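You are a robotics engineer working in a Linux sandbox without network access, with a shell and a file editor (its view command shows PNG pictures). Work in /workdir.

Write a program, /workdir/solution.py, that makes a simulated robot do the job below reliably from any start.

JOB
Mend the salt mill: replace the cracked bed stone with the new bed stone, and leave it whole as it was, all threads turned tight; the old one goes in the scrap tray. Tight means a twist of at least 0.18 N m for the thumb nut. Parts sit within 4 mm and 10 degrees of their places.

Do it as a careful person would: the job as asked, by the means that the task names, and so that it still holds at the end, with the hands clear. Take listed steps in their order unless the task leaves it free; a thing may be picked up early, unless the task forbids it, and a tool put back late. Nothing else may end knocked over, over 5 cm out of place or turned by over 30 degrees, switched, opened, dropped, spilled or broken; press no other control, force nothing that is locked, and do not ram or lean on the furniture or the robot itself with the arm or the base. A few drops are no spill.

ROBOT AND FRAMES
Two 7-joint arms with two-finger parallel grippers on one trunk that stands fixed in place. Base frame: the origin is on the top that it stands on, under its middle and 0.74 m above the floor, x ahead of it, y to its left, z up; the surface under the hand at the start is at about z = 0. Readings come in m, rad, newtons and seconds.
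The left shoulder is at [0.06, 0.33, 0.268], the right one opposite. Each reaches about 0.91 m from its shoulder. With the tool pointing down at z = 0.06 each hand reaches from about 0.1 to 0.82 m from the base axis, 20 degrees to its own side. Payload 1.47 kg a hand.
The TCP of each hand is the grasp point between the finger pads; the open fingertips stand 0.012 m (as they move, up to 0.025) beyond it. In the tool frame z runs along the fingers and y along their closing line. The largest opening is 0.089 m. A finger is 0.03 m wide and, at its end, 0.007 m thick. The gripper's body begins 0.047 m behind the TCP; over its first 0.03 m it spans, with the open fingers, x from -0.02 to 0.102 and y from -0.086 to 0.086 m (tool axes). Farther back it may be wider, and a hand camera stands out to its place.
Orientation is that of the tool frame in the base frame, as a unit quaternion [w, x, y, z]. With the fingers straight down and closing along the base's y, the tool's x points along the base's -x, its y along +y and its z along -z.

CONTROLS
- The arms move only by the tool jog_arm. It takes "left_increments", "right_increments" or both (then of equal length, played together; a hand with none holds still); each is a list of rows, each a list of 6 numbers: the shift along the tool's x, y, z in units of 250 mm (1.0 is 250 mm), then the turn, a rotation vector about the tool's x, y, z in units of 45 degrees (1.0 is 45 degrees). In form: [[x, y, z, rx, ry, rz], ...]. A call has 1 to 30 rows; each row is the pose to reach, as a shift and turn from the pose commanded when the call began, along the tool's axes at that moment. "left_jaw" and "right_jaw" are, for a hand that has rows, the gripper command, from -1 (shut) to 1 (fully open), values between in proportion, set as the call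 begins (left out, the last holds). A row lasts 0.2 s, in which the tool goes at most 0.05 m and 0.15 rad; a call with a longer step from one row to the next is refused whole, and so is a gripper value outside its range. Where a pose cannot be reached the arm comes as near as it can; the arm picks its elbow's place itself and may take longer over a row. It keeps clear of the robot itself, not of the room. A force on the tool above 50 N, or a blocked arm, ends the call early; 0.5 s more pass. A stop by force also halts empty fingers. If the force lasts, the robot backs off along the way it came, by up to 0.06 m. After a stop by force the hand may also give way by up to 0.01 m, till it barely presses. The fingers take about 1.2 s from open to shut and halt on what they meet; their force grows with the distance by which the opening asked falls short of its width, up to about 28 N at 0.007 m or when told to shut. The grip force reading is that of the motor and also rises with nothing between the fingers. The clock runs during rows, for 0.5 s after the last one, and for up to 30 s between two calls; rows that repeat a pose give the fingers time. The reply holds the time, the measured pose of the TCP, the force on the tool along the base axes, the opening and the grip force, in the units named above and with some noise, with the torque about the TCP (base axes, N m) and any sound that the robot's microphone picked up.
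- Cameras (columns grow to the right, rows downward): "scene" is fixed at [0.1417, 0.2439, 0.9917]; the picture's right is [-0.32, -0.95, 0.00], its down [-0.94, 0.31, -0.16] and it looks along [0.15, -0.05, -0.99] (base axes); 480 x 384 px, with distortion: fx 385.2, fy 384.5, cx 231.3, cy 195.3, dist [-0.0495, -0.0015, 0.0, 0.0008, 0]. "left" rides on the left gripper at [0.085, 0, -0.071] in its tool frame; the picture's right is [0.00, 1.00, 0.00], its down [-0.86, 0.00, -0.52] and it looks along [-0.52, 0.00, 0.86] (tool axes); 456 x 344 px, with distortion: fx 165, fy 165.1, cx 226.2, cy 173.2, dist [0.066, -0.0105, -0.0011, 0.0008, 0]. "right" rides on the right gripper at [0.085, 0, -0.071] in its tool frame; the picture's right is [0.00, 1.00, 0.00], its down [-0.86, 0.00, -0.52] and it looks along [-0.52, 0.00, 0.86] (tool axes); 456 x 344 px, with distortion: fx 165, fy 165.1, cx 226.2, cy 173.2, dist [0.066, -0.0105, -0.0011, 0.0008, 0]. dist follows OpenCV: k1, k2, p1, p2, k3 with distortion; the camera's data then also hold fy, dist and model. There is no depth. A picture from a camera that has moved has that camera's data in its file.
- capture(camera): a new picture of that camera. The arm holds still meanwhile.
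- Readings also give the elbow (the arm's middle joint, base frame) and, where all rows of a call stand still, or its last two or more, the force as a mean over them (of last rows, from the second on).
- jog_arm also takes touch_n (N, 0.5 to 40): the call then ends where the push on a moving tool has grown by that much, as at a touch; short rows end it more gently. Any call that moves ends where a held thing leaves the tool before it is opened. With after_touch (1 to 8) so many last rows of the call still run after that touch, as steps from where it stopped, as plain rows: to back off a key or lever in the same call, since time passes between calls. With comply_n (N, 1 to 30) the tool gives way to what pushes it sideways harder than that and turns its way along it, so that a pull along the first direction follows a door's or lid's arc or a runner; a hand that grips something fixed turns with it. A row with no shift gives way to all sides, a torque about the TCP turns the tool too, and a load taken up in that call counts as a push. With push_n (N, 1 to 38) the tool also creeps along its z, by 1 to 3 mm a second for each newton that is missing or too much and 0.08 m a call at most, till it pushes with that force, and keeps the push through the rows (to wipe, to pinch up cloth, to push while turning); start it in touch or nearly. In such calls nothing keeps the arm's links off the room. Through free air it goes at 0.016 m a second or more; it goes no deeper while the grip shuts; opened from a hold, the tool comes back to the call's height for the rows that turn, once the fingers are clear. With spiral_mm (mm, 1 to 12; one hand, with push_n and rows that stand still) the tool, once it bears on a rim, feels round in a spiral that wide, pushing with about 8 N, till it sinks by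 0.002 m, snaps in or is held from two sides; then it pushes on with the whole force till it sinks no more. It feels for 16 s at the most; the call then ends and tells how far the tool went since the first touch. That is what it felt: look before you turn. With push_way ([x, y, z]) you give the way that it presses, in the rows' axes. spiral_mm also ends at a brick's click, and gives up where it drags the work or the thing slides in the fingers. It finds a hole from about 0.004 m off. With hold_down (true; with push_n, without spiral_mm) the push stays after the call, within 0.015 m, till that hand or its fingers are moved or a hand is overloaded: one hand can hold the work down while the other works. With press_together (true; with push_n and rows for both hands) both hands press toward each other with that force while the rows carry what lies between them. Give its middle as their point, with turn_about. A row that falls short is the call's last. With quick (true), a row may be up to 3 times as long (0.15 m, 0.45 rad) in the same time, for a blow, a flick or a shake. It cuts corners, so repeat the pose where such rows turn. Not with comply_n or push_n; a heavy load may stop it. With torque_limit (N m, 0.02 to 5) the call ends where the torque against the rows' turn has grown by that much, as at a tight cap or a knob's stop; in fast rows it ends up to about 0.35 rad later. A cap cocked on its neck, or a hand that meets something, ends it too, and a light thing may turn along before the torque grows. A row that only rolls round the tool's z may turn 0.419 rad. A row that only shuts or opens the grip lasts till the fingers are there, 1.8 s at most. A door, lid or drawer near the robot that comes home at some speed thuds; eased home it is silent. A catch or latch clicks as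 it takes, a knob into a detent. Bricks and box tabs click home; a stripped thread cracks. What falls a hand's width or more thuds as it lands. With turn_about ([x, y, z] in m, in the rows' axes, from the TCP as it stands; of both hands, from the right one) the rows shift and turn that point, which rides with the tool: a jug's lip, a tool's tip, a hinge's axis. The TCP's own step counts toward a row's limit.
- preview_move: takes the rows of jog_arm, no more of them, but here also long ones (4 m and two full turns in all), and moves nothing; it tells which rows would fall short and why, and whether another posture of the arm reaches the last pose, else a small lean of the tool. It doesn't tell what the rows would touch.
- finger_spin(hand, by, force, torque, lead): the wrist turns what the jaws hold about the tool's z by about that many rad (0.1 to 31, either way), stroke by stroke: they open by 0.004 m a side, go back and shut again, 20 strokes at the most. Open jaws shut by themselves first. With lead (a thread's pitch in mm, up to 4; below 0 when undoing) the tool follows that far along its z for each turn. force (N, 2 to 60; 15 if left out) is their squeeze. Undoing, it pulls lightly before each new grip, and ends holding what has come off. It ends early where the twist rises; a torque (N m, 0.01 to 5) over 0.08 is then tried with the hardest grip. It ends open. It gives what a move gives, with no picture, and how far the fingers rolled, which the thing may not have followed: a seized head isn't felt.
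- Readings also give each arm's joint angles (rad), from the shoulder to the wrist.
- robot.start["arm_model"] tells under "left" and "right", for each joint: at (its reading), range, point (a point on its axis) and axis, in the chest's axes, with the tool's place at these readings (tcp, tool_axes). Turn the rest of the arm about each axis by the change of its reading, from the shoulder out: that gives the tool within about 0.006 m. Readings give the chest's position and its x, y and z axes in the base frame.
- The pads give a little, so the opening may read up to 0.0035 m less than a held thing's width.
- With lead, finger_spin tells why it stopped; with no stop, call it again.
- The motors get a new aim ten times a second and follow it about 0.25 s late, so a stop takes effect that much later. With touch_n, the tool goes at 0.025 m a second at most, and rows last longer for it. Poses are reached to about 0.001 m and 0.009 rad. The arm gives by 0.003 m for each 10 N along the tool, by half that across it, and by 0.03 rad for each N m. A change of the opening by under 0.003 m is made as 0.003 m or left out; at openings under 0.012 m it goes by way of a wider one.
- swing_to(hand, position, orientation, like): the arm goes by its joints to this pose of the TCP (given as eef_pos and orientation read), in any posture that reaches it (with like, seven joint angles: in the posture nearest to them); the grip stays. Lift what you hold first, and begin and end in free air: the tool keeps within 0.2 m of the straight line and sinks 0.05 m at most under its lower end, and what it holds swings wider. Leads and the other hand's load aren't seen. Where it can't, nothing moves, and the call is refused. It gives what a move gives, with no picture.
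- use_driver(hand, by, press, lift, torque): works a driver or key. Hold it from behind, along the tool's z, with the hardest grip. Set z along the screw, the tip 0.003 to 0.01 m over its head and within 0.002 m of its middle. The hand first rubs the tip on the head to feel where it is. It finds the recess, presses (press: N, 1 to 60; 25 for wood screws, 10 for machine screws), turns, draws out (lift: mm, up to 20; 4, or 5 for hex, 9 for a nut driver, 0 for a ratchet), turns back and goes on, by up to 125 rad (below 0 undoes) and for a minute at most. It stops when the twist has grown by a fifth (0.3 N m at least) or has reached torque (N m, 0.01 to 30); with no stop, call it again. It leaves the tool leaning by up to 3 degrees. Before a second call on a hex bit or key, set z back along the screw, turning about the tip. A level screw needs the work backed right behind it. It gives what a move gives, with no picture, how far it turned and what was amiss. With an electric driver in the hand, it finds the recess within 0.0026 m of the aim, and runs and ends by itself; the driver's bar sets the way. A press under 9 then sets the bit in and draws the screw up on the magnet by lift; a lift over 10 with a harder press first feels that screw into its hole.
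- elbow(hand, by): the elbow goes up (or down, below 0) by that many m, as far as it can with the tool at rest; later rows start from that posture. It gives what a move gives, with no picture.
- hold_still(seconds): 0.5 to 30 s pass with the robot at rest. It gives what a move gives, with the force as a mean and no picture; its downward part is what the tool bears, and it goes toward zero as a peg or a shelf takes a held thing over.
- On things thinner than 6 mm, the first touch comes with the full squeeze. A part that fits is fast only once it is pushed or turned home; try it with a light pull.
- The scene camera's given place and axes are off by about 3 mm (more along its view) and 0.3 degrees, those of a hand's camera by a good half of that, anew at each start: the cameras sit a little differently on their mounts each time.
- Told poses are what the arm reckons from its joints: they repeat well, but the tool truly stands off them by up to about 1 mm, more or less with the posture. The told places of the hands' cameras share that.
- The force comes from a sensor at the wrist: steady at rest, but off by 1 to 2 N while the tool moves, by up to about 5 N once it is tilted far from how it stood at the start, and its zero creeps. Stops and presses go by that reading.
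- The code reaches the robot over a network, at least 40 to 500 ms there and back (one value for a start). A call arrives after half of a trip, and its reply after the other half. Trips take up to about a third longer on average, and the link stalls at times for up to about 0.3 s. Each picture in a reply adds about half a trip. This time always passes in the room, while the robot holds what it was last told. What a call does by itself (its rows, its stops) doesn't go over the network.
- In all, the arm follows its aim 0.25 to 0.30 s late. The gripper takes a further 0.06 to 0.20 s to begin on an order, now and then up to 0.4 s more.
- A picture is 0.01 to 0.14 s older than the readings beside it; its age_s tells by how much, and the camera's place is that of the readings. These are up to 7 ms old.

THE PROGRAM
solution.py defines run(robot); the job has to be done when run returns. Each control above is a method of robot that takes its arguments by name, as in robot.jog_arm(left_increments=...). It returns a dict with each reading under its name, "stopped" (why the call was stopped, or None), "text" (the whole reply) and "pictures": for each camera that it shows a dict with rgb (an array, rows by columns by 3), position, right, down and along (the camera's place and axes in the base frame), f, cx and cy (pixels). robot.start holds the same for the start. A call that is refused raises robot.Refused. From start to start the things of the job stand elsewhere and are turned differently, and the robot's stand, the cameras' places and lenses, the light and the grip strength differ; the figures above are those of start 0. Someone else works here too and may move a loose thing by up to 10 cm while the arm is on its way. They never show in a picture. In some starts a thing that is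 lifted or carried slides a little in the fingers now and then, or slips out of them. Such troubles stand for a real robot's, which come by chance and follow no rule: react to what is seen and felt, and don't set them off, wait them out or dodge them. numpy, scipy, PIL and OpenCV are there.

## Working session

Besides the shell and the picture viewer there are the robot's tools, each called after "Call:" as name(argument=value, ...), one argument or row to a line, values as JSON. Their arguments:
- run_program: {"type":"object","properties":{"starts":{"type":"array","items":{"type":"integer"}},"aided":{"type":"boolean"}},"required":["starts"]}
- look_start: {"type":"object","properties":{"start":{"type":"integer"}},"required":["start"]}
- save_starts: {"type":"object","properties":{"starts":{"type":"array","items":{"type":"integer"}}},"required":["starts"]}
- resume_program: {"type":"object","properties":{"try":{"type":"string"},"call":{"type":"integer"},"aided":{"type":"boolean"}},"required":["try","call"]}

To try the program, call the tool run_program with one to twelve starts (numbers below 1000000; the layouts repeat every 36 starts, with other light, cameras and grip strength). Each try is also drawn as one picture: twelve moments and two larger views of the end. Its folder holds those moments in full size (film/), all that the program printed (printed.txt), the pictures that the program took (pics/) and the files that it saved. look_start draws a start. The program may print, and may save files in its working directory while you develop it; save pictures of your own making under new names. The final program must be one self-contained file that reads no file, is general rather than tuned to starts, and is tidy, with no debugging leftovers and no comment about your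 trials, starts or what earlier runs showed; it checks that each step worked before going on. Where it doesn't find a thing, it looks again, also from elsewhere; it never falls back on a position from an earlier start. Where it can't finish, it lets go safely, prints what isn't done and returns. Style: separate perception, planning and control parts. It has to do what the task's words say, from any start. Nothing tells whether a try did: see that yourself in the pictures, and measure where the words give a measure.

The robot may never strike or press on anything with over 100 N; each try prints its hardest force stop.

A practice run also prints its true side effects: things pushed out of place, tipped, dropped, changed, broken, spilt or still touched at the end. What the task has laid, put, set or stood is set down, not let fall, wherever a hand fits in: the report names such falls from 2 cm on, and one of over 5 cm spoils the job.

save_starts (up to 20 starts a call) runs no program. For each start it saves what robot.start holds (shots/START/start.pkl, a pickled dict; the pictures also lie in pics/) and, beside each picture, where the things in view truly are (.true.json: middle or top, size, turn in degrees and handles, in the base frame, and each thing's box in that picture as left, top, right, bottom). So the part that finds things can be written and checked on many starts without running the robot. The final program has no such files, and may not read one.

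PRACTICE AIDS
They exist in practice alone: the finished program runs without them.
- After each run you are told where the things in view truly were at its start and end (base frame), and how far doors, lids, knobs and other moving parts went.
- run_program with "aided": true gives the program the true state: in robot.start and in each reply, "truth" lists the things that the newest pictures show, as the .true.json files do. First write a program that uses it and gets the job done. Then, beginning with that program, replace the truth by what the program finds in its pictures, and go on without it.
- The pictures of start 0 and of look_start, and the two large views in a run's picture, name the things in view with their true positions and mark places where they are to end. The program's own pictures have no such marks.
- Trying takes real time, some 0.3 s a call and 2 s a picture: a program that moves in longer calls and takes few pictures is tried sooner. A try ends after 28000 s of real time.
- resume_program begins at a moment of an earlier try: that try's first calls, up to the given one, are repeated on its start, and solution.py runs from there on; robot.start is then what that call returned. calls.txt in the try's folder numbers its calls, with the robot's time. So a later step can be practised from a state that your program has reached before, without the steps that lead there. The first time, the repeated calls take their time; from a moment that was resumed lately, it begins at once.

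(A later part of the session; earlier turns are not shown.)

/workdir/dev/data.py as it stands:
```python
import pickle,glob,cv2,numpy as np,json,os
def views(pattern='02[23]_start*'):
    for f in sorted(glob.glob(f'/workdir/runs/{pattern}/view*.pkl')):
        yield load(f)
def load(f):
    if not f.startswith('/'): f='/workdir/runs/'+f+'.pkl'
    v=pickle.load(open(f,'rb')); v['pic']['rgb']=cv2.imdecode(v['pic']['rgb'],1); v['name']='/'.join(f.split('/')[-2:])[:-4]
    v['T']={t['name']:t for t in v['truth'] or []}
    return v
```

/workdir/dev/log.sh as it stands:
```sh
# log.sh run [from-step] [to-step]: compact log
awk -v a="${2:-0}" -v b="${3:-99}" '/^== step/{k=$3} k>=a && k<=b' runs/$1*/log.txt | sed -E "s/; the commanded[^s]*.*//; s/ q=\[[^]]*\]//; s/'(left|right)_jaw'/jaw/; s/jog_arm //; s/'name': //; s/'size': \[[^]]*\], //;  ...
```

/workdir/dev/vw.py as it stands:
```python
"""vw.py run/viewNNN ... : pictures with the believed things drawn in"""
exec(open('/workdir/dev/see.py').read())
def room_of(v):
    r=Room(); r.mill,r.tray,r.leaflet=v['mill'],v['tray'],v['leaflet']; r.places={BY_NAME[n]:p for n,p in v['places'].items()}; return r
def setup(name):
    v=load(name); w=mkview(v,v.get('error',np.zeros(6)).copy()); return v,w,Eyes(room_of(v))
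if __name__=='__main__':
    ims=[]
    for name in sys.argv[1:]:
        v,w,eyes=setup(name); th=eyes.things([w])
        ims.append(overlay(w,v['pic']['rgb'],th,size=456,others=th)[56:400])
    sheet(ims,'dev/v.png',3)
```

```bash
cd /workdir; grep -l "leant\|hardest press" runs/056*/log.txt; sh dev/log.sh 056_start1003 0 2 | head -120
```

```text
== step 0 find the things at 0.0 s, real 0 s, cpu 1 s, calls 0
      seek -> None ev 0.53 9.5s
      seek -> [109.9, -105.6, 0.0, 89.8, 0.0, 0.0] ev 0.78 3.4s
      seek -> [232.3, 104.3, 0.0, 0.9, 0.0, 0.0] ev 0.78 3.4s
      seek -> [42.6, 92.4, 0.0, 87.4, 0.0, 0.0] ev 0.85 4.2s
    25.5 l n=17  p=[0.3869, 0.0635, 0.3803] yaw=120 F=[0.0, -0.2, 0.3] Tz=-0.01 g=0.0888
        view 1
      seek -> None ev 0.49 9.7s
    39.6 l n=16  p=[0.3874, 0.0637, 0.3796] yaw=-120 F=[0.4, 0.1, 0.1] Tz=0.0 g=0.0888
        view 2
      seek -> None ev 0.32 10.7s
    54.8 r n=17  p=[0.4108, -0.3805, 0.3805] yaw=120 F=[0.0, -0.5, -0.8] Tz=0.0 g=0.0888
        view 3
      seek -> None ev 0.25 11.4s
    70.3 r n=16  p=[0.4107, -0.3807, 0.3801] yaw=-120 F=[0.4, -0.2, -0.6] Tz=0.0 g=0.0888
        view 4
      seek -> None ev 0.25 10.5s
    82.2 l n=1 {jaw: 1.0} p=[0.3871, 0.0633, 0.3799] yaw=-120 F=[0.2, -0.4, 0.2] Tz=0.0 g=0.0888
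    84.3 swing_t l n=0  p=[0.2841, 0.1172, 0.3802] yaw=-143 F=[0.9, -0.4, -0.3] Tz=0.0 g=0.0888
        view 5
      seek -> None ev 0.39 9.3s
    98.3 l n=18 {jaw: 1.0} p=[0.2606, 0.1191, 0.4593] yaw=82 F=[0.5, -0.4, 0.0] Tz=-0.02 g=0.0888
   102.4 l n=17 {jaw: 1.0} p=[0.2389, 0.1208, 0.3795] yaw=-46 F=[0.4, -0.1, 0.1] Tz=-0.02 g=0.0888
        view 6
      seek -> None ev 0.44 8.4s
   117.6 l n=28 {jaw: 1.0} p=[0.2893, 0.092, 0.38] yaw=166 F=[0.3, 0.0, 0.0] Tz=-0.02 g=0.0888
        view 7
      seek -> None ev 0.50 8.9s
   131.4 l n=18 {jaw: 1.0} p=[0.4954, 0.1248, 0.3804] yaw=-60 F=[0.6, 0.0, -0.2] Tz=-0.02 g=0.0888
        view 8
      seek -> None ev 0.61 8.2s
   142.2 l n=6 {jaw: 1.0} p=[0.3851, 0.3456, 0.38] yaw=-90 F=[0.7, -0.1, -0.3] Tz=-0.01 g=0.0888
        view 9
      seek -> None ev 0.54 9.3s
   155.2 l n=11 {jaw: 1.0} p=[0.0355, 0.1146, 0.38] yaw=-150 F=[0.7, -0.1, -0.2] Tz=-0.01 g=0.0888
        view 10
      seek -> None ev 0.49 9.0s
   167.6 l n=6 {jaw: 1.0} p=[0.1499, -0.0911, 0.3798] yaw=-120 F=[0.5, 0.1, -0.2] Tz=-0.01 g=0.0888
        view 11
      seek -> [-66.4, 5.4, 0.0, 179.8, 0.0, 0.0] ev 0.92 9.3s
== step 1 measure the mill at 167.6 s, real 381 s, cpu 129 s, calls 46
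   181.0 r n=9  p=[0.1709, -0.6084, 0.3996] yaw=-94 F=[0.1, -0.1, -0.9] Tz=0.0 g=0.0888
   183.9 l n=5 {jaw: 1.0} p=[0.1097, -0.1051, 0.1674] yaw=-105 F=[0.6, -0.2, -0.2] Tz=-0.01 g=0.0888
        view 12
   186.1 l n=1  p=[0.1088, -0.1005, 0.1675] yaw=-105 F=[0.2, 0.0, 0.1] Tz=-0.01 g=0.0888
        view 13
   187.2 l n=1  p=[0.1094, -0.0998, 0.147] yaw=-105 F=[0.3, -0.2, 0.1] Tz=-0.01 g=0.0888
   188.1 l n=1  p=[0.1094, -0.0995, 0.1466] yaw=-128 F=[0.3, -0.1, -0.1] Tz=-0.01 g=0.0888
        view 14
   189.7 l n=4  p=[0.1094, -0.0994, 0.1465] yaw=142 F=[0.1, 0.0, -0.1] Tz=-0.01 g=0.0888
        view 15
   191.1 l n=4  p=[0.1095, -0.0995, 0.1467] yaw=91 F=[0.4, 0.1, -0.1] Tz=-0.01 g=0.0888 left hand out of reach, approached as far as the arm can: row 3 (row 3: the arm would meet the other arm; short by 0.0 m and 0.297 rad)
        view 16
   192.2 l n=4  p=[0.1095, -0.0995, 0.1467] yaw=91 F=[0.3, -0.3, -0.1] Tz=-0.01 g=0.0888 left hand out of reach, approached as far as the arm can: row 1 (row 1: the arm would meet the other arm; short by 0.0 m and 0.401 rad)
        view 17
      calibrate -> True ev 0.83 2.9s
== step 2 take the thumb nut off at 192.2 s, real 407 s, cpu 136 s, calls 65
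  preview: left hand would fall short: row 1, 2, 3, 4, 5, 6, 7, 8, 9, 10, 11, 12, 13, 14, 15, 16 (row 1: the arm would meet the other arm; short by 0.01 m and 0.0 rad; another posture of the arm reaches the last pose)
  preview: left hand would fall short: row 1, 2, 3, 4, 5, 6, 7, 8, 9, 10, 11, 12, 13, 14, 15, 16 (row 1: the arm would meet the other arm; short by 0.01 m and 0.0 rad; another posture of the arm reaches the last pose)
  preview: left hand would fall short: row 1, 2, 3, 4, 5, 6, 7, 8, 9, 10, 11, 12, 13, 14, 15, 16 (row 1: the arm would meet the other arm; short by 0.01 m and 0.0 rad; another posture of the arm reaches the last pose)
  preview: left hand would fall short: row 1, 2, 3, 4, 5, 6, 7, 8, 9, 10, 11, 12, 13, 14, 15, 16 (row 1: the arm would meet the other arm; short by 0.01 m and 0.0 rad; another posture of the arm reaches the last pose)
  preview: left hand would fall short: row 1, 2, 3, 4, 5, 6, 7, 8, 9, 10, 11, 12, 13, 14, 15, 16 (row 1: the arm would meet the other arm; short by 0.01 m and 0.0 rad; another posture of the arm reaches the last pose)
  preview: left hand would fall short: row 1, 2, 3, 4, 5, 6, 7, 8, 9, 10, 11, 12, 13, 14, 15, 16 (row 1: the arm would meet the other arm; short by 0.01 m and 0.0 rad; another posture of the arm reaches the last pose)
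  preview: left hand would fall short: row 1, 2, 3, 4, 5, 6, 7, 8, 9, 10, 11, 12, 13, 14, 15, 16, 17 (row 1: the arm would meet the other arm; short by 0.077 m and 0.0 rad; another posture of the arm reaches the last pose)
  preview: left hand would fall short: row 1, 2, 3, 4, 5, 6, 7, 8, 9, 10, 11, 12, 13, 14, 15, 16, 17 (row 1: the arm would meet the other arm; short by 0.077 m and 0.0 rad; another posture of the arm reaches the last pose)
  preview: left hand would fall short: row 1, 2, 3, 4, 5, 6, 7, 8, 9, 10, 11, 12, 13, 14, 15, 16, 17 (row 1: the arm would meet the other arm; short by 0.077 m and 0.0 rad; another posture of the arm reaches the last pose)
  preview: left hand would fall short: row 1, 2, 3, 4, 5, 6, 7, 8, 9, 10, 11, 12, 13, 14, 15, 16, 17 (row 1: the arm would meet the other arm; short by 0.077 m and 0.0 rad; another posture of the arm reaches the last pose)
  preview: left hand would fall short: row 1, 2, 3, 4, 5, 6, 7, 8, 9, 10, 11, 12, 13, 14, 15, 16, 17 (row 1: the arm would meet the other arm; short by 0.107 m and 0.0 rad; another posture of the arm reaches the last pose)
  preview: left hand would fall short: row 1, 2, 3, 4, 5, 6, 7, 8, 9, 10, 11, 12, 13, 14, 15, 16, 17 (row 1: the arm would meet the other arm; short by 0.107 m and 0.0 rad; another posture of the arm reaches the last pose)
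  preview: left hand would fall short: row 1, 2, 3, 4, 5, 6, 7, 8, 9, 10, 11, 12, 13, 14, 15, 16 (row 1: the arm would meet the other arm; short by 0.01 m and 0.0 rad; another posture of the arm reaches the last pose)
  preview: left hand would fall short: row 1, 2, 3, 4, 5, 6, 7, 8, 9, 10, 11, 12, 13, 14, 15, 16 (row 1: the arm would meet the other arm; short by 0.01 m and 0.0 rad; another posture of the arm reaches the last pose)
  preview: left hand would fall short: row 1, 2, 3, 4, 5, 6, 7, 8, 9, 10, 11, 12, 13, 14, 15, 16 (row 1: the arm would meet the other arm; short by 0.01 m and 0.0 rad; another posture of the arm reaches the last pose)
  preview: left hand would fall short: row 1, 2, 3, 4, 5, 6, 7, 8, 9, 10, 11, 12, 13, 14, 15, 16 (row 1: the arm would meet the other arm; short by 0.01 m and 0.0 rad; another posture of the arm reaches the last pose)
  preview: left hand would fall short: row 1, 2, 3, 4, 5, 6, 7, 8, 9, 10, 11, 12, 13, 14, 15, 16 (row 1: the arm would meet the other arm; short by 0.01 m and 0.0 rad; another posture of the arm reaches the last pose)
  preview: left hand would fall short: row 1, 2, 3, 4, 5, 6, 7, 8, 9, 10, 11, 12, 13, 14, 15, 16 (row 1: the arm would meet the other arm; short by 0.01 m and 0.0 rad; another posture of the arm reaches the last pose)
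  preview: left hand would fall short: row 1, 2, 3, 4, 5, 6, 7, 8, 9, 10, 11, 12, 13, 14, 15, 16, 17 (row 1: the arm would meet the other arm; short by 0.077 m and 0.0 rad; another posture of the arm reaches the last pose)
  preview: left hand would fall short: row 1, 2, 3, 4, 5, 6, 7, 8, 9, 10, 11, 12, 13, 14, 15, 16, 17 (row 1: the arm would meet the other arm; short by 0.077 m and 0.0 rad; another posture of the arm reaches the last pose)
  preview: left hand would fall short: row 1, 2, 3, 4, 5, 6, 7, 8, 9, 10, 11, 12, 13, 14, 15, 16, 17 (row 1: the arm would meet the other arm; short by 0.077 m and 0.0 rad; another posture of the arm reaches the last pose)
  preview: left hand would fall short: row 1, 2, 3, 4, 5, 6, 7, 8, 9, 10, 11, 12, 13, 14, 15, 16, 17 (row 1: the arm would meet the other arm; short by 0.077 m and 0.0 rad; another posture of the arm reaches the last pose)
  preview: left hand would fall short: row 1, 2, 3, 4, 5, 6, 7, 8, 9, 10, 11, 12, 13, 14, 15, 16, 17 (row 1: the arm would meet the other arm; short by 0.107 m and 0.0 rad; another posture of the arm reaches the last pose)
  preview: left hand would fall short: row 1, 2, 3, 4, 5, 6, 7, 8, 9, 10, 11, 12, 13, 14, 15, 16, 17 (row 1: the arm would meet the other arm; short by 0.107 m and 0.0 rad; another posture of the arm reaches the last pose)
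  preview: left hand would fall short: row 1, 2, 3, 4, 5, 6, 7, 8, 9, 10, 11, 12, 13, 14, 15, 16 (row 1: the arm would meet the other arm; short by 0.01 m and 0.0 rad; another posture of the arm reaches the last pose)
  preview: left hand would fall short: row 1, 2, 3, 4, 5, 6, 7, 8, 9, 10, 11, 12, 13, 14, 15, 16 (row 1: the arm would meet the other arm; short by 0.01 m and 0.0 rad; another posture of the arm reaches the last pose)
  preview: left hand would fall short: row 1, 2, 3, 4, 5, 6, 7, 8, 9, 10, 11, 12, 13, 14, 15, 16 (row 1: the arm would meet the other arm; short by 0.01 m and 0.0 rad; another posture of the arm reaches the last pose)
  preview: left hand would fall short: row 1, 2, 3, 4, 5, 6, 7, 8, 9, 10, 11, 12, 13, 14, 15, 16 (row 1: the arm would meet the other arm; short by 0.01 m and 0.0 rad; another posture of the arm reaches the last pose)
  preview: left hand would fall short: row 1, 2, 3, 4, 5, 6, 7, 8, 9, 10, 11, 12, 13, 14, 15, 16 (row 1: the arm would meet the other arm; short by 0.01 m and 0.0 rad; another posture of the arm reaches the last pose)
  preview: left hand would fall short: row 1, 2, 3, 4, 5, 6, 7, 8, 9, 10, 11, 12, 13, 14, 15, 16 (row 1: the arm would meet the other arm; short by 0.01 m and 0.0 rad; another posture of the arm reaches the last pose)
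  preview: left hand would fall short: row 1, 2, 3, 4, 5, 6, 7, 8, 9, 10, 11, 12, 13, 14, 15, 16, 17 (row 1: the arm would meet the other arm; short by 0.077 m and 0.0 rad; another posture of the arm reaches the last pose)
  preview: left hand would fall short: row 1, 2, 3, 4, 5, 6, 7, 8, 9, 10, 11, 12, 13, 14, 15, 16, 17 (row 1: the arm would meet the other arm; short by 0.077 m and 0.0 rad; another posture of the arm reaches the last pose)
  preview: left hand would fall short: row 1, 2, 3, 4, 5, 6, 7, 8, 9, 10, 11, 12, 13, 14, 15, 16, 17 (row 1: the arm would meet the other arm; short by 0.077 m and 0.0 rad; another posture of the arm reaches the last pose)
  preview: left hand would fall short: row 1, 2, 3, 4, 5, 6, 7, 8, 9, 10, 11, 12, 13, 14, 15, 16, 17 (row 1: the arm would meet the other arm; short by 0.077 m and 0.0 rad; another posture of the arm reaches the last pose)
  preview: left hand would fall short: row 1, 2, 3, 4, 5, 6, 7, 8, 9, 10, 11, 12, 13, 14, 15, 16, 17 (row 1: the arm would meet the other arm; short by 0.107 m and 0.0 rad; another posture of the arm reaches the last pose)
  preview: left hand would fall short: row 1, 2, 3, 4, 5, 6, 7, 8, 9, 10, 11, 12, 13, 14, 15, 16, 17 (row 1: the arm would meet the other arm; short by 0.107 m and 0.0 rad; another posture of the arm reaches the last pose)
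  preview: left hand would fall short: row 1, 2, 3, 4, 5, 6, 7, 8, 9, 10, 11, 12, 13, 14, 15, 16 (row 1: the arm would meet the other arm; short by 0.01 m and 0.0 rad; another posture of the arm reaches the last pose)
  preview: left hand would fall short: row 1, 2, 3, 4, 5, 6, 7, 8, 9, 10, 11, 12, 13, 14, 15, 16 (row 1: the arm would meet the other arm; short by 0.01 m and 0.0 rad; another posture of the arm reaches the last pose)
  preview: left hand would fall short: row 1, 2, 3, 4, 5, 6, 7, 8, 9, 10, 11, 12, 13, 14, 15, 16 (row 1: the arm would meet the other arm; short by 0.01 m and 0.0 rad; another posture of the arm reaches the last pose)
  preview: left hand would fall short: row 1, 2, 3, 4, 5, 6, 7, 8, 9, 10, 11, 12, 13, 14, 15, 16 (row 1: the arm would meet the other arm; short by 0.01 m and 0.0 rad; another posture of the arm reaches the last pose)
  preview: left hand would fall short: row 1, 2, 3, 4, 5, 6, 7, 8, 9, 10, 11, 12, 13, 14, 15, 16 (row 1: the arm would meet the other arm; short by 0.01 m and 0.0 rad; another posture of the arm reaches the last pose)
  preview: left hand would fall short: row 1, 2, 3, 4, 5, 6, 7, 8, 9, 10, 11, 12, 13, 14, 15, 16 (row 1: the arm would meet the other arm; short by 0.01 m and 0.0 rad; another posture of the arm reaches the last pose)
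  preview: left hand would fall short: row 1, 2, 3, 4, 5, 6, 7, 8, 9, 10, 11, 12, 13, 14, 15, 16, 17 (row 1: the arm would meet the other arm; short by 0.077 m and 0.0 rad; another posture of the arm reaches the last pose)
  preview: left hand would fall short: row 1, 2, 3, 4, 5, 6, 7, 8, 9, 10, 11, 12, 13, 14, 15, 16, 17 (row 1: the arm would meet the other arm; short by 0.077 m and 0.0 rad; another posture of the arm reaches the last pose)
  preview: left hand would fall short: row 1, 2, 3, 4, 5, 6, 7, 8, 9, 10, 11, 12, 13, 14, 15, 16, 17 (row 1: the arm would meet the other arm; short by 0.077 m and 0.0 rad; another posture of the arm reaches the last pose)
  preview: left hand would fall short: row 1, 2, 3, 4, 5, 6, 7, 8, 9, 10, 11, 12, 13, 14, 15, 16, 17 (row 1: the arm would meet the other arm; short by 0.077 m and 0.0 rad; another posture of the arm reaches the last pose)
  preview: left hand would fall short: row 1, 2, 3, 4, 5, 6, 7, 8, 9, 10, 11, 12, 13, 14, 15, 16, 17 (row 1: the arm would meet the other arm; short by 0.107 m and 0.0 rad; another posture of the arm reaches the last pose)
  preview: left hand would fall short: row 1, 2, 3, 4, 5, 6, 7, 8, 9, 10, 11, 12, 13, 14, 15, 16, 17 (row 1: the arm would meet the other arm; short by 0.107 m and 0.0 rad; another posture of the arm reaches the last pose)
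  preview: left hand would fall short: row 1, 2, 3, 4, 5, 6, 7, 8, 9, 10, 11, 12, 13, 14, 15, 16 (row 1: the arm would meet the other arm; short by 0.01 m and 0.0 rad; another posture of the arm reaches the last pose)
  preview: left hand would fall short: row 1, 2, 3, 4, 5, 6, 7, 8, 9, 10, 11, 12, 13, 14, 15, 16 (row 1: the arm would meet the other arm; short by 0.01 m and 0.0 rad; another posture of the arm reaches the last pose)
  preview: left hand would fall short: row 1, 2, 3, 4, 5, 6, 7, 8, 9, 10, 11, 12, 13, 14, 15, 16 (row 1: the arm would meet the other arm; short by 0.01 m and 0.0 rad; another posture of the arm reaches the last pose)
  preview: left hand would fall short: row 1, 2, 3, 4, 5, 6, 7, 8, 9, 10, 11, 12, 13, 14, 15, 16 (row 1: the arm would meet the other arm; short by 0.01 m and 0.0 rad; another posture of the arm reaches the last pose)
  preview: left hand would fall short: row 1, 2, 3, 4, 5, 6, 7, 8, 9, 10, 11, 12, 13, 14, 15, 16 (row 1: the arm would meet the other arm; short by 0.01 m and 0.0 rad; another posture of the arm reaches the last pose)
  preview: left hand would fall short: row 1, 2, 3, 4, 5, 6, 7, 8, 9, 10, 11, 12, 13, 14, 15, 16 (row 1: the arm would meet the other arm; short by 0.01 m and 0.0 rad; another posture of the arm reaches the last pose)
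  preview: left hand would fall short: row 1, 2, 3, 4, 5, 6, 7, 8, 9, 10, 11, 12, 13, 14, 15, 16, 17 (row 1: the arm would meet the other arm; short by 0.077 m and 0.0 rad; another posture of the arm reaches the last pose)
  preview: left hand would fall short: row 1, 2, 3, 4, 5, 6, 7, 8, 9, 10, 11, 12, 13, 14, 15, 16, 17 (row 1: the arm would meet the other arm; short by 0.077 m and 0.0 rad; another posture of the arm reaches the last pose)
  preview: left hand would fall short: row 1, 2, 3, 4, 5, 6, 7, 8, 9, 10, 11, 12, 13, 14, 15, 16, 17 (row 1: the arm would meet the other arm; short by 0.077 m and 0.0 rad; another posture of the arm reaches the last pose)
  preview: left hand would fall short: row 1, 2, 3, 4, 5, 6, 7, 8, 9, 10, 11, 12, 13, 14, 15, 16, 17 (row 1: the arm would meet the other arm; short by 0.077 m and 0.0 rad; another posture of the arm reaches the last pose)
  preview: left hand would fall short: row 1, 2, 3, 4, 5, 6, 7, 8, 9, 10, 11, 12, 13, 14, 15, 16, 17 (row 1: the arm would meet the other arm; short by 0.107 m and 0.0 rad; another posture of the arm reaches the last pose)
  preview: left hand would fall short: row 1, 2, 3, 4, 5, 6, 7, 8, 9, 10, 11, 12, 13, 14, 15, 16, 17 (row 1: the arm would meet the other arm; short by 0.107 m and 0.0 rad; another posture of the arm reaches the last pose)
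  preview: left hand would fall short: row 1, 2, 3, 4, 5, 6, 7, 8, 9, 10, 11, 12, 13, 14, 15, 16 (row 1: the arm would meet the other arm; short by 0.01 m and 0.0 rad; another posture of the arm reaches the last pose)
  preview: left hand would fall short: row 1, 2, 3, 4, 5, 6, 7, 8, 9, 10, 11, 12, 13, 14, 15, 16 (row 1: the arm would meet the other arm; short by 0.01 m and 0.0 rad; another posture of the arm reaches the last pose)
  preview: left hand would fall short: row 1, 2, 3, 4, 5, 6, 7, 8, 9, 10, 11, 12, 13, 14, 15, 16 (row 1: the arm would meet the other arm; short by 0.01 m and 0.0 rad; another posture of the arm reaches the last pose)
```

View /workdir/runs/056_start1003/film.png

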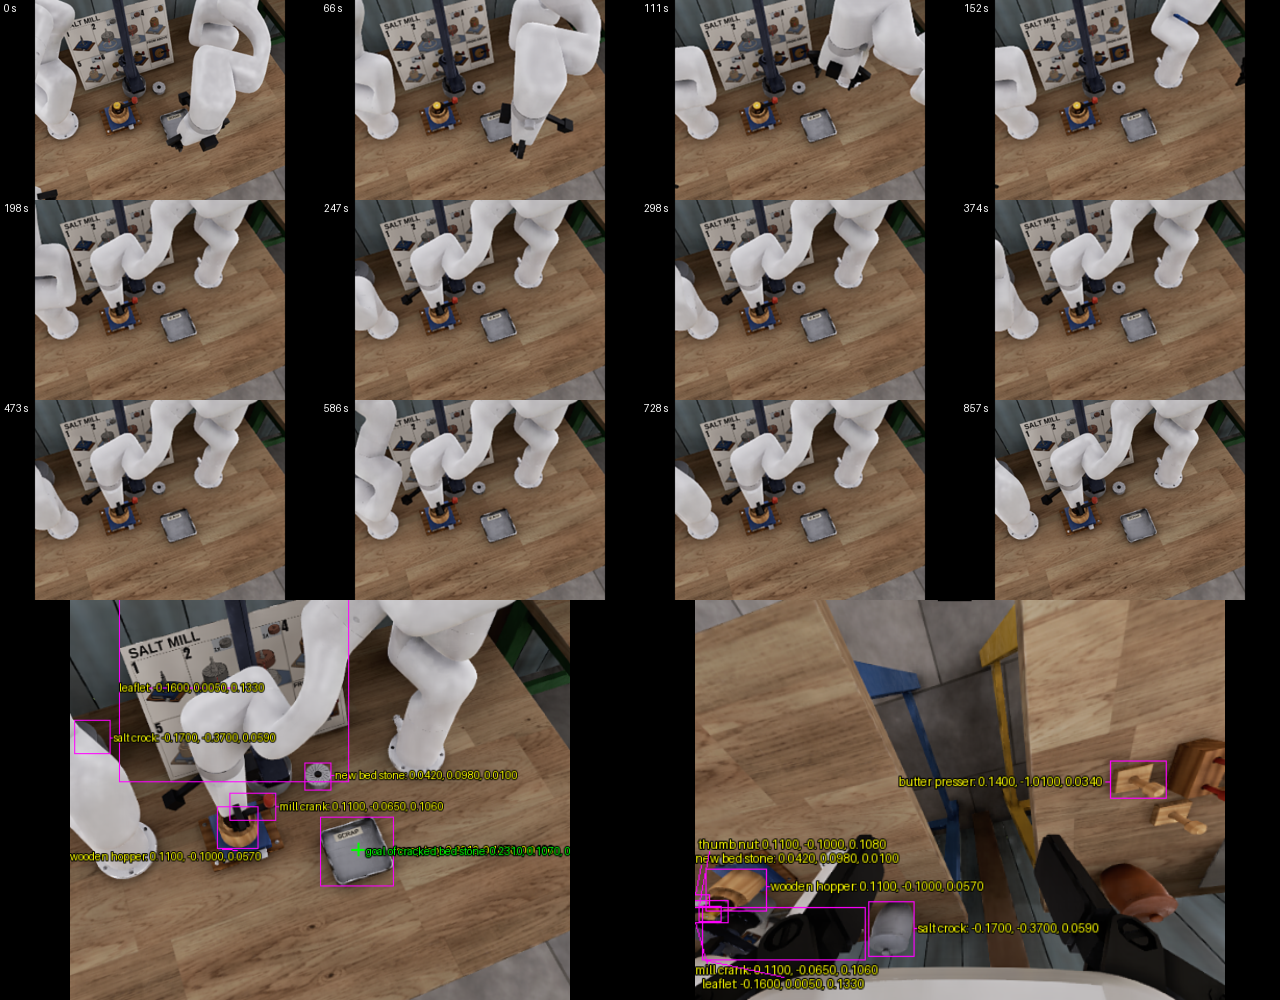

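```bash
cd /workdir; grep -v preview runs/056_start1003/log.txt | awk '/^== step/{k=$3} k>=1' | cut -c1-260 | head -50; echo; grep -h "would meet the other\|would meet" runs/05[2-6]*/log.txt | grep -v preview | cut -c1-200 | head; grep -c "would meet" runs/05[2-6]*/log.txt | grep -v ":0"
```

```text
== step 1 measure the mill at 167.6 s, real 381 s, cpu 129 s, calls 46
   181.0 jog_arm r n=9  p=[0.1709, -0.6084, 0.3996] yaw=-94 F=[0.1, -0.1, -0.9] Tz=0.0 g=0.0888 q=[-0.3, -0.7, -0.5, 2.0, -0.3, 1.7, -2.3]
   183.9 jog_arm l n=5 {'left_jaw': 1.0} p=[0.1097, -0.1051, 0.1674] yaw=-105 F=[0.6, -0.2, -0.2] Tz=-0.01 g=0.0888 q=[1.4, -0.0, 0.1, 2.3, 0.0, 0.9, 2.8]
        view 12
   186.1 jog_arm l n=1  p=[0.1088, -0.1005, 0.1675] yaw=-105 F=[0.2, 0.0, 0.1] Tz=-0.01 g=0.0888 q=[1.4, -0.0, 0.1, 2.3, 0.0, 0.9, 2.8]
        view 13
   187.2 jog_arm l n=1  p=[0.1094, -0.0998, 0.147] yaw=-105 F=[0.3, -0.2, 0.1] Tz=-0.01 g=0.0888 q=[1.3, -0.0, 0.1, 2.3, 0.0, 0.9, 2.8]
   188.1 jog_arm l n=1  p=[0.1094, -0.0995, 0.1466] yaw=-128 F=[0.3, -0.1, -0.1] Tz=-0.01 g=0.0888 q=[1.3, -0.0, 0.1, 2.3, 0.0, 0.8, 2.4]
        view 14
   189.7 jog_arm l n=4  p=[0.1094, -0.0994, 0.1465] yaw=142 F=[0.1, 0.0, -0.1] Tz=-0.01 g=0.0888 q=[1.3, -0.0, 0.2, 2.3, 0.0, 0.8, 0.8]
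        view 15
   191.1 jog_arm l n=4  p=[0.1095, -0.0995, 0.1467] yaw=91 F=[0.4, 0.1, -0.1] Tz=-0.01 g=0.0888 q=[1.3, -0.0, 0.2, 2.3, 0.0, 0.8, -0.1] left hand out of reach, approached as far as the arm can: row 3 (row 3: the arm would meet the other arm; short by 0.0 m and
        view 16
   192.2 jog_arm l n=4  p=[0.1095, -0.0995, 0.1467] yaw=91 F=[0.3, -0.3, -0.1] Tz=-0.01 g=0.0888 q=[1.3, -0.0, 0.2, 2.3, 0.0, 0.8, -0.1] left hand out of reach, approached as far as the arm can: row 1 (row 1: the arm would meet the other arm; short by 0.0 m an
        view 17
      calibrate -> True ev 0.83 2.9s
== step 2 take the thumb nut off at 192.2 s, real 407 s, cpu 136 s, calls 65
Mishap: the left arm has no clear way to where it is needed.
   210.1 jog_arm r n=1 {'right_jaw': 1.0} p=[0.1715, -0.6079, 0.3997] yaw=-94 F=[0.3, -0.1, -0.9] Tz=0.0 g=0.0888 q=[-0.3, -0.7, -0.5, 2.0, -0.3, 1.7, -2.3]
        view 18
      find_fallen thumb nut -> None ev 0.00 0.0s
      find_fallen thumb nut -> [-20.3, -779.9, 4.4, 266.8, 0.0, 39.0] ev 0.66 5.2s
   220.1 jog_arm r n=18 {'right_jaw': 0.04} p=[0.067, -0.6958, 0.3596] yaw=127 F=[0.3, 0.1, -0.9] Tz=0.0 g=0.0464 q=[-0.9, -0.5, -0.5, 2.1, -0.2, 1.4, -0.4]
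   224.1 jog_arm r n=17 {'right_jaw': 0.04} p=[-0.0307, -0.7804, 0.1675] yaw=-3 F=[0.5, -0.1, -0.8] Tz=-0.01 g=0.0464 q=[-1.3, 0.0, -0.4, 2.2, -0.2, 0.9, 1.6]
        view 19
      find_fallen thumb nut -> [-154.6, -821.4, 13.8, 207.4, 0.0, 90.0] ev 0.67 5.3s
   232.2 jog_arm r n=8 {'right_jaw': 0.04} p=[-0.1609, -0.8093, 0.1674] yaw=-63 F=[0.0, -0.2, -1.0] Tz=0.01 g=0.0464 q=[-1.5, 0.4, -0.5, 1.8, 0.0, 1.1, 2.2]
   233.4 jog_arm r n=2  p=[-0.1614, -0.8091, 0.1032] yaw=-62 F=[0.0, 0.0, -0.7] Tz=0.0 g=0.0464 q=[-1.5, 0.5, -0.5, 1.8, 0.1, 1.0, 2.2]
   235.9 jog_arm r n=9 {'touch_n': 5.0} p=[-0.1609, -0.8087, 0.0628] yaw=-62 F=[0.6, -0.4, -0.5] Tz=0.01 g=0.0464 q=[-1.5, 0.5, -0.5, 1.9, 0.1, 0.9, 2.2]
        view 20
      find_fallen thumb nut -> [-45.1, -768.5, 13.8, -15.1, 0.0, 90.0] ev 0.61 4.9s
   242.2 jog_arm r n=3  p=[-0.161, -0.8083, 0.1668] yaw=-63 F=[0.3, -0.3, -0.9] Tz=0.01 g=0.0464 q=[-1.5, 0.4, -0.5, 1.8, 0.1, 1.1, 2.2]
   246.9 jog_arm r n=18 {'right_jaw': 0.04} p=[-0.0503, -0.7884, 0.1668] yaw=75 F=[-0.1, 0.1, -0.9] Tz=0.0 g=0.0464 q=[-1.6, 0.2, -0.2, 1.9, 0.0, 1.2, -0.0]
   248.2 jog_arm r n=2  p=[-0.0509, -0.79, 0.101] yaw=75 F=[0.4, -0.1, -0.3] Tz=0.02 g=0.0464 q=[-1.6, 0.3, -0.2, 2.0, 0.1, 1.0, -0.0]
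   250.6 jog_arm r n=9 {'touch_n': 5.0} p=[-0.051, -0.7888, 0.06] yaw=75 F=[0.4, 0.2, -0.7] Tz=0.01 g=0.0464 q=[-1.6, 0.4, -0.2, 2.0, 0.1, 0.9, -0.0]
        view 21
      find_fallen thumb nut -> None ev 0.00 0.1s
   252.1 jog_arm r n=3  p=[-0.0505, -0.7883, 0.1675] yaw=75 F=[-0.1, -0.1, -0.8] Tz=0.0 g=0.0464 q=[-1.6, 0.2, -0.3, 1.9, 0.1, 1.2, -0.0]
        view 22
      find_fallen thumb nut -> None ev 0.00 0.1s
      find_fallen thumb nut -> None ev 0.00 0.0s
   254.1 jog_arm r n=4 {'right_jaw': 1.0} p=[-0.0526, -0.7976, 0.2601] yaw=75 F=[0.1, -0.2, -1.0] Tz=0.0 g=0.0888 q=[-1.5, 0.0, -0.3, 1.9, 0.0, 1.2, 0.0]
        view 23
      find_fallen thumb nut -> None ev 0.00 0.1s
      find_fallen thumb nut -> None ev 0.00 0.0s
   257.5 jog_arm r n=10 {'right_jaw': 1.0} p=[-0.02, -0.7837, 0.2595] yaw=149 F=[0.0, -0.4, -0.5] Tz=0.0 g=0.0888 q=[-1.5, -0.1, -0.3, 2.0, -0.0, 1.2, -1.2]
        view 24
      find_fallen thumb nut -> None ev 0.00 0.1s
      find_fallen thumb nut -> None ev 0.00 0.0s
   262.8 jog_arm r n=20 {'right_jaw': 1.0} p=[-0.0753, -0.7687, 0.2595] yaw=1 F=[0.0, -0.4, -0.8] Tz=0.0 g=0.0888 q=[-1.5, -0.1, -0.3, 2.0, -0.0, 1.2, 1.3]

   191.1 jog_arm l n=4  p=[0.1095, -0.0995, 0.1467] yaw=91 F=[0.4, 0.1, -0.1] Tz=-0.01 g=0.0888 q=[1.3, -0.0, 0.2, 2.3, 0.0, 0.8, -0.1] left hand out of reach, approached as far as the arm can: row 3 
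   192.2 jog_arm l n=4  p=[0.1095, -0.0995, 0.1467] yaw=91 F=[0.3, -0.3, -0.1] Tz=-0.01 g=0.0888 q=[1.3, -0.0, 0.2, 2.3, 0.0, 0.8, -0.1] left hand out of reach, approached as far as the arm can: row 1
runs/052_start131/log.txt:2
runs/056_start1003/log.txt:80
```

```bash
cd /workdir; sh dev/log.sh 056_start418 11 | grep -v preview | cut -c1-200 | head -70
```

```text
== step 11 screw the thumb nut tight at 483.6 s, real 644 s, cpu 77 s, calls 284
   488.0 l n=15 {jaw: 0.04} p=[0.3609, 0.5004, 0.1677] yaw=-6 F=[-0.8, -0.3, -0.9] Tz=0.01 g=0.0465
        view 41
      find thumb nut -> [360.8, 499.6, 0.0, -126.3, 0.0, 0.0] ev 0.82 0.1s
   489.6 l n=2  p=[0.3606, 0.4995, 0.0972] yaw=-6 F=[-0.1, 0.0, -0.6] Tz=0.0 g=0.0465
   492.1 l n=9 {'touch_n': 5.0} p=[0.3606, 0.4994, 0.0568] yaw=-6 F=[0.0, -0.4, -0.4] Tz=0.0 g=0.0465
        view 42
      find thumb nut -> [361.0, 499.9, 0.0, -126.3, 0.0, 0.0] ev 0.88 0.1s
   493.2 l n=1  p=[0.3608, 0.4995, 0.0572] yaw=-6 F=[-0.3, -0.2, -0.4] Tz=0.0 g=0.0465
   495.1 l n=6 {'touch_n': 5.0} p=[0.361, 0.4999, 0.0265] yaw=-6 F=[0.0, -0.4, -0.7] Tz=0.0 g=0.0465
   496.6 l n=1 {jaw: -1.0} p=[0.3612, 0.5001, 0.0268] yaw=-6 F=[0.0, -0.3, -0.6] Tz=0.0 g=0.0276
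   498.4 l n=5  p=[0.3613, 0.5, 0.1676] yaw=-6 F=[-0.2, -0.3, -1.3] Tz=0.0 g=0.0276
   500.4 l n=6  p=[0.3433, 0.271, 0.1661] yaw=-42 F=[-0.1, 0.2, -1.1] Tz=-0.01 g=0.0 heard: thud row 6 (left hand): the held thing left the tool
   502.1 l n=1 {jaw: 0.04} p=[0.3437, 0.2704, 0.1663] yaw=-42 F=[0.0, -0.4, -0.6] Tz=0.0 g=0.046
Mishap: the thumb nut left the fingers.
   503.9 l n=1 {jaw: 1.0} p=[0.3437, 0.2704, 0.1663] yaw=-42 F=[0.0, -0.1, -0.6] Tz=0.0 g=0.0888
        view 43
      find_fallen thumb nut -> [418.0, 349.1, 4.4, 283.3, 0.0, 39.0] ev 0.85 2.7s
   508.8 l n=4  p=[0.3584, 0.3112, 0.2999] yaw=-42 F=[0.2, -0.1, -0.2] Tz=0.0 g=0.0888
   510.7 l n=4  p=[0.3226, 0.474, 0.2998] yaw=-42 F=[0.0, 0.0, -0.7] Tz=0.0 g=0.0888
   513.0 l n=2  p=[0.3503, 0.4068, 0.2998] yaw=-42 F=[0.2, -0.2, -0.4] Tz=0.0 g=0.0888
   515.1 l n=5  p=[0.3414, 0.2261, 0.2993] yaw=-42 F=[0.1, 0.2, -0.6] Tz=0.0 g=0.0888
   517.4 l n=2  p=[0.358, 0.2889, 0.3] yaw=-42 F=[-0.3, -0.3, -0.6] Tz=0.0 g=0.0888
   519.5 l n=5  p=[0.3277, 0.464, 0.3002] yaw=-42 F=[-0.2, -0.2, -0.5] Tz=0.0 g=0.0888
   523.2 l n=13  p=[-0.0267, 0.6159, 0.3994] yaw=39 F=[0.0, -0.1, -0.6] Tz=-0.01 g=0.0888
Mishap: the left arm has no clear way to where it is needed.
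   529.3 r n=25  p=[0.2797, 0.0618, 0.3014] yaw=0 F=[0.6, 0.1, -0.2] Tz=0.0 g=0.0888
   535.1 r n=20 {jaw: -1.0} p=[0.4051, 0.3434, 0.1673] yaw=-150 F=[1.3, -0.3, 1.4] Tz=0.04 g=0.0
   536.6 r n=2  p=[0.4058, 0.3428, 0.1193] yaw=-150 F=[0.9, -0.2, 1.2] Tz=0.02 g=0.0
   540.6 r n=18 {'touch_n': 2.0} p=[0.4056, 0.3441, 0.0442] yaw=-150 F=[0.8, 0.1, 2.2] Tz=0.01 g=0.0 row 17 (right hand): TOUCH
   544.9 r n=18 {'push_n': 4.0} p=[0.3747, 0.3818, 0.0306] yaw=-150 F=[1.2, -0.2, 1.2] Tz=0.03 g=0.0
   546.5 r n=4  p=[0.3742, 0.3824, 0.1677] yaw=-150 F=[1.3, 0.5, 1.7] Tz=-0.01 g=0.0
   548.5 r n=1 {jaw: 1.0} p=[0.3738, 0.3822, 0.1666] yaw=-150 F=[1.1, 0.3, 1.6] Tz=0.01 g=0.0888
        view 44
      find_fallen thumb nut -> [414.4, 361.0, 0.0, -76.7, 0.0, 0.0] ev 0.85 1.4s
   555.1 r n=15  p=[0.3991, -0.0853, 0.3992] yaw=179 F=[0.8, 0.1, 0.6] Tz=-0.02 g=0.0888
   558.8 r n=15  p=[0.3066, -0.6696, 0.4009] yaw=90 F=[0.6, 0.4, 0.3] Tz=0.0 g=0.0888
Mishap: the right arm has no clear way to where it is needed.
   560.0 l n=1  p=[-0.0272, 0.6167, 0.3994] yaw=38 F=[0.0, -0.4, -0.4] Tz=-0.01 g=0.0888
Mishap: the left arm has no clear way to where it is needed.
   562.2 r n=1  p=[0.3083, -0.6706, 0.4021] yaw=90 F=[0.6, 0.2, -0.3] Tz=-0.01 g=0.0888
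Mishap: the right arm has no clear way to where it is needed.
   563.4 l n=1  p=[-0.0274, 0.6166, 0.3995] yaw=38 F=[0.3, -0.3, -0.5] Tz=0.0 g=0.0888
Mishap: the left arm has no clear way to where it is needed.
   564.8 r n=1  p=[0.307, -0.6696, 0.3997] yaw=90 F=[0.6, 0.5, 0.6] Tz=0.0 g=0.0888
Mishap: the right arm has no clear way to where it is needed.
   567.2 l n=3  p=[-0.0272, 0.618, 0.2998] yaw=38 F=[0.2, -0.4, -0.5] Tz=0.0 g=0.0888
Not done: screw the thumb nut tight
```

View /workdir/runs/056_start418/film.png

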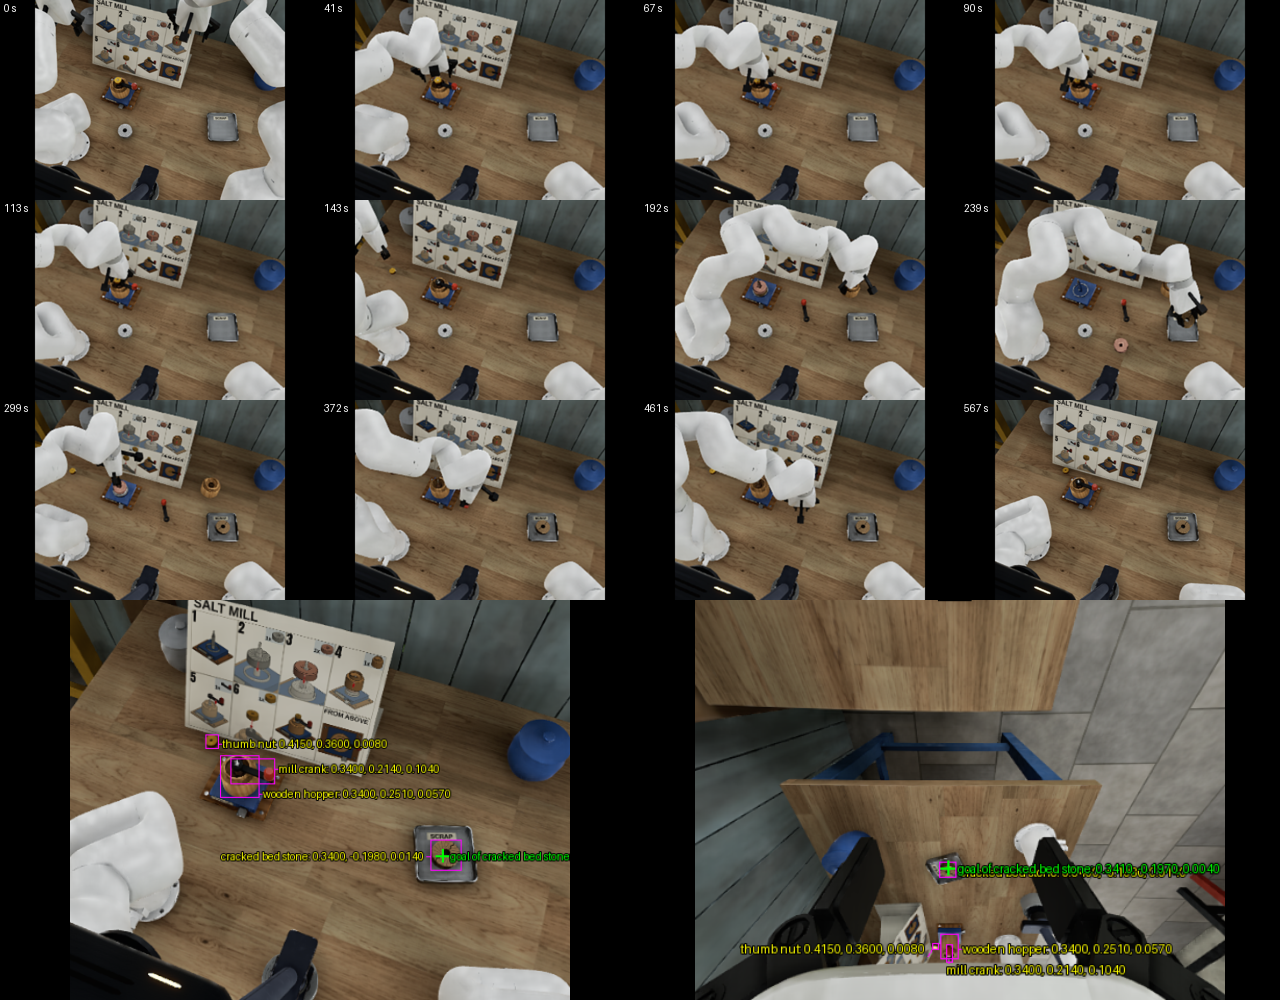

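```bash
cd /workdir; cat dev/pl.py; cat dev/see.py | head -40; grep -h "would meet" runs/052_start131/log.txt | cut -c1-220; for s in 427 463 433 469; do grep -A3 "== step 1 " runs/056_start$s/log.txt | grep -v preview | cut -c1-170; done
```

```text
exec(open('/workdir/dev/vw.py').read().split("if __name__")[0])
def planner_of(name):
    v=load(name); st=pickle.load(open('/workdir/runs/'+name.split('/')[0]+'/start.pkl','rb')); room=room_of(v)
    ch={s:Chain(st['arm_model'][s],np.array(st['chest position'])) for s in('left','right')}
    room.feet=[c.foot for c in ch.values()]; room.resting_arm=v['balls'][len(v['balls'])//2:]
    return v,room,Planner(ch[v['camera']],room)
def why(pl,targets,hand,ignore):
    Q=pl.chain.postures(targets)
    for k in range(len(targets)):
        print(targets[k].round(3))
        for q in Q[:,k]:
            if np.isnan(q).any(): print('   no ik'); continue
            b=pl.chain.balls(q[None],hand)[0]; S=pl.room.solids(ignore); d=distance_to(S,b); i,j=np.unravel_index(d.argmin(),d.shape)
            print('  ',q.round(2),'margin %.2f'%np.minimum(q-pl.chain.low,pl.chain.high-q).min(),'gap %.3f'%pl.room.clearance(b,ignore),'ball',i,'solid',j,np.round(S[j],2),'%.3f'%d.min())
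import sys,time,warnings; sys.path.insert(0,'/workdir/dev'); warnings.simplefilter('ignore')
exec(open('/workdir/src/a_head.py').read()+open('/workdir/src/b_see.py').read()+open('/workdir/src/c_plan.py').read())
from data import *
from cam import sheet,proj
np.set_printoptions(precision=3,suppress=True,linewidth=200)
TRUE_NAME = {NUT: 'thumb nut', CRANK: 'mill crank', HOPPER: 'wooden hopper', RUNNER: 'runner stone', OLD_STONE: 'cracked bed stone', NEW_STONE: 'new bed stone'}
BY_NAME={p.name:p for p in TRUE_NAME}
def true_place(t, part=None):
    p = np.array([*t['centre'], np.radians(t['yaw']),0,0]); p[2] -= t['size'][2] / 2
    if part is CRANK:
        tl = np.radians(t['tilt']); p[:2] -= (0.0345 + 0.018 * np.sin(tl)) * turn_z(p[3])[:2, 0]; p[2] += 0.0345 * np.sin(tl); p[4]=tl
    if t['name']=='leaflet': p[3]+=np.pi/2; p[:2]-=0.0965*turn_z(p[3])[:2,0]
    return p
def hand_of(pose,gap): return fingers(gap),place_of(pose[:3],attitude(pose))
def mkview(v,error=None):
    return View(v['pic'],np.zeros(6) if error is None else error,v['balls'],hand_of(v['pose'],v['gap']) if v['camera']!='scene' else None,v['held'] and (SHAPES[BY_NAME[v['held']]],np.r_[v['held_place'],0,0][:6]))
def overlay(view,rgb,things,centre=None,half=None,size=400,others=(),edges=True,gamma=1.0,flip=True):
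    if centre is None: uv=view.size/2; r=view.size[0]/2
    else:
        uv=view.pixels(np.array(centre,float)); r=np.linalg.norm(view.pixels(centre+half*view.told[1][:,0])-uv)
    s=size/2/r; sg=-1 if view.focal[0]<250 and flip else 1; M=np.array([[sg*s,0,size/2-sg*s*uv[0]],[0,sg*s,size/2-sg*s*uv[1]]]); im=cv2.warpAffine(rgb,M,(size,size),flags=cv2.INTER_CUBIC)
    im=(255*(im/255.)**gamma).astype(np.uint8)
    to=lambda p: tuple(np.round((M@np.r_[p,1])*16).clip(-1e6,1e6).astype(int).tolist())
    for shape,place in things:
        m=view.outline(shape,place,[o for o in others if o[0] is not shape])
        for a,d in zip(shape.marks[m],shape.runs[m]):
            p=view.pixels(placed(np.array([a-0.3*d,a+0.3*d]),place)); cv2.line(im,to(p[0]),to(p[1]),(0,255,0),1,cv2.LINE_AA,4)
    return im
def lift(z): return np.array([0,0,z,0,0,0.])
def others_of(v,skip=None):
    o=[(SHAPES[BY_NAME[n]],np.r_[p,0,0][:6]) for n,p in v['places'].items() if BY_NAME[n] is not skip]
    if v['held'] and BY_NAME[v['held']] is not skip: o.append((SHAPES[BY_NAME[v['held']]],np.r_[v['held_place'],0,0][:6]))
    return o
def shot(s):
    st=pickle.load(open(f'/workdir/shots/{s}/start.pkl','rb')); T={}
    for f in glob.glob(f'/workdir/shots/{s}/pics/*.true.json'): T.update({t['name']:t for t in json.load(open(f))['things']})
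    chest=np.array(st['chest position']); balls=[]; hands={}
    for side in ('left','right'):
        c=Chain(st['arm_model'][side],chest); balls.append(c.balls(np.array(st[side+'_joint angles'])[None],hand_balls(0.0888))[0])
        balls.append(np.array([[*c.foot,z,0.06] for z in (0.02,0.08,0.14,0.2,0.26)]))
  preview: left hand would fall short: row 13, 14, 15, 16, 17 (row 13: the arm would meet the other arm; short by 0.009 m and 0.122 rad; another posture of the arm reaches the last pose)
  preview: left hand would fall short: row 13, 14, 15, 16, 17 (row 13: the arm would meet the other arm; short by 0.006 m and 0.07 rad; another posture of the arm reaches the last pose)
== step 1 measure the mill at 0.0 s, real 135 s, cpu 23 s, calls 0
    27.9 jog_arm r n=10  p=[0.4276, -0.5335, 0.4001] yaw=-40 F=[-0.2, -0.1, 0.1] Tz=-0.01 g=0.0888 q=[1.1, -0.6, -1.1, 1.7, -0.5, 1.7, -2.5]
    31.5 jog_arm l n=12 {'left_jaw': 1.0} p=[0.1086, -0.0956, 0.1661] yaw=90 F=[0.1, 0.2, 0.0] Tz=0.01 g=0.0888 q=[0.8, -0.1, 0.7, 2.3, 0.1, 0.9, -0.2]
        view 1
== step 1 measure the mill at 0.0 s, real 114 s, cpu 22 s, calls 0
    25.9 jog_arm r n=10  p=[0.405, -0.5689, 0.4002] yaw=-40 F=[-0.1, -0.1, -0.3] Tz=0.0 g=0.0888 q=[1.1, -0.7, -1.1, 1.7, -0.6, 1.8, -2.5]
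    29.4 jog_arm l n=11 {'left_jaw': 1.0} p=[0.1125, -0.1025, 0.1667] yaw=74 F=[-0.1, 0.2, 0.0] Tz=0.01 g=0.0888 q=[0.7, -0.0, 0.8, 2.3, 0.0, 0.9, -0.4]
        view 1
== step 1 measure the mill at 0.0 s, real 101 s, cpu 20 s, calls 0
    24.2 jog_arm r n=9  p=[0.4338, -0.5211, 0.3993] yaw=-40 F=[0.0, 0.4, -0.1] Tz=-0.01 g=0.0887 q=[1.1, -0.6, -1.1, 1.7, -0.5, 1.7, -2.5]
    28.4 jog_arm l n=14 {'left_jaw': 1.0} p=[0.1084, -0.0997, 0.1665] yaw=105 F=[-0.3, 0.2, 0.6] Tz=0.01 g=0.0887 q=[0.5, -0.1, 0.9, 2.3, 0.1, 0.9, 0.1]
        view 1
== step 1 measure the mill at 41.3 s, real 200 s, cpu 44 s, calls 8
    57.5 jog_arm r n=9  p=[0.4396, -0.5101, 0.4002] yaw=-40 F=[0.1, 0.3, 0.0] Tz=0.0 g=0.0888 q=[1.1, -0.6, -1.1, 1.7, -0.5, 1.7, -2.4]
    63.0 jog_arm l n=20 {'left_jaw': 1.0} p=[0.1082, -0.0933, 0.167] yaw=90 F=[-0.3, 0.3, -0.1] Tz=0.01 g=0.0888 q=[1.0, -0.1, 0.5, 2.3, 0.0, 0.9, -0.1]
        view 3
```

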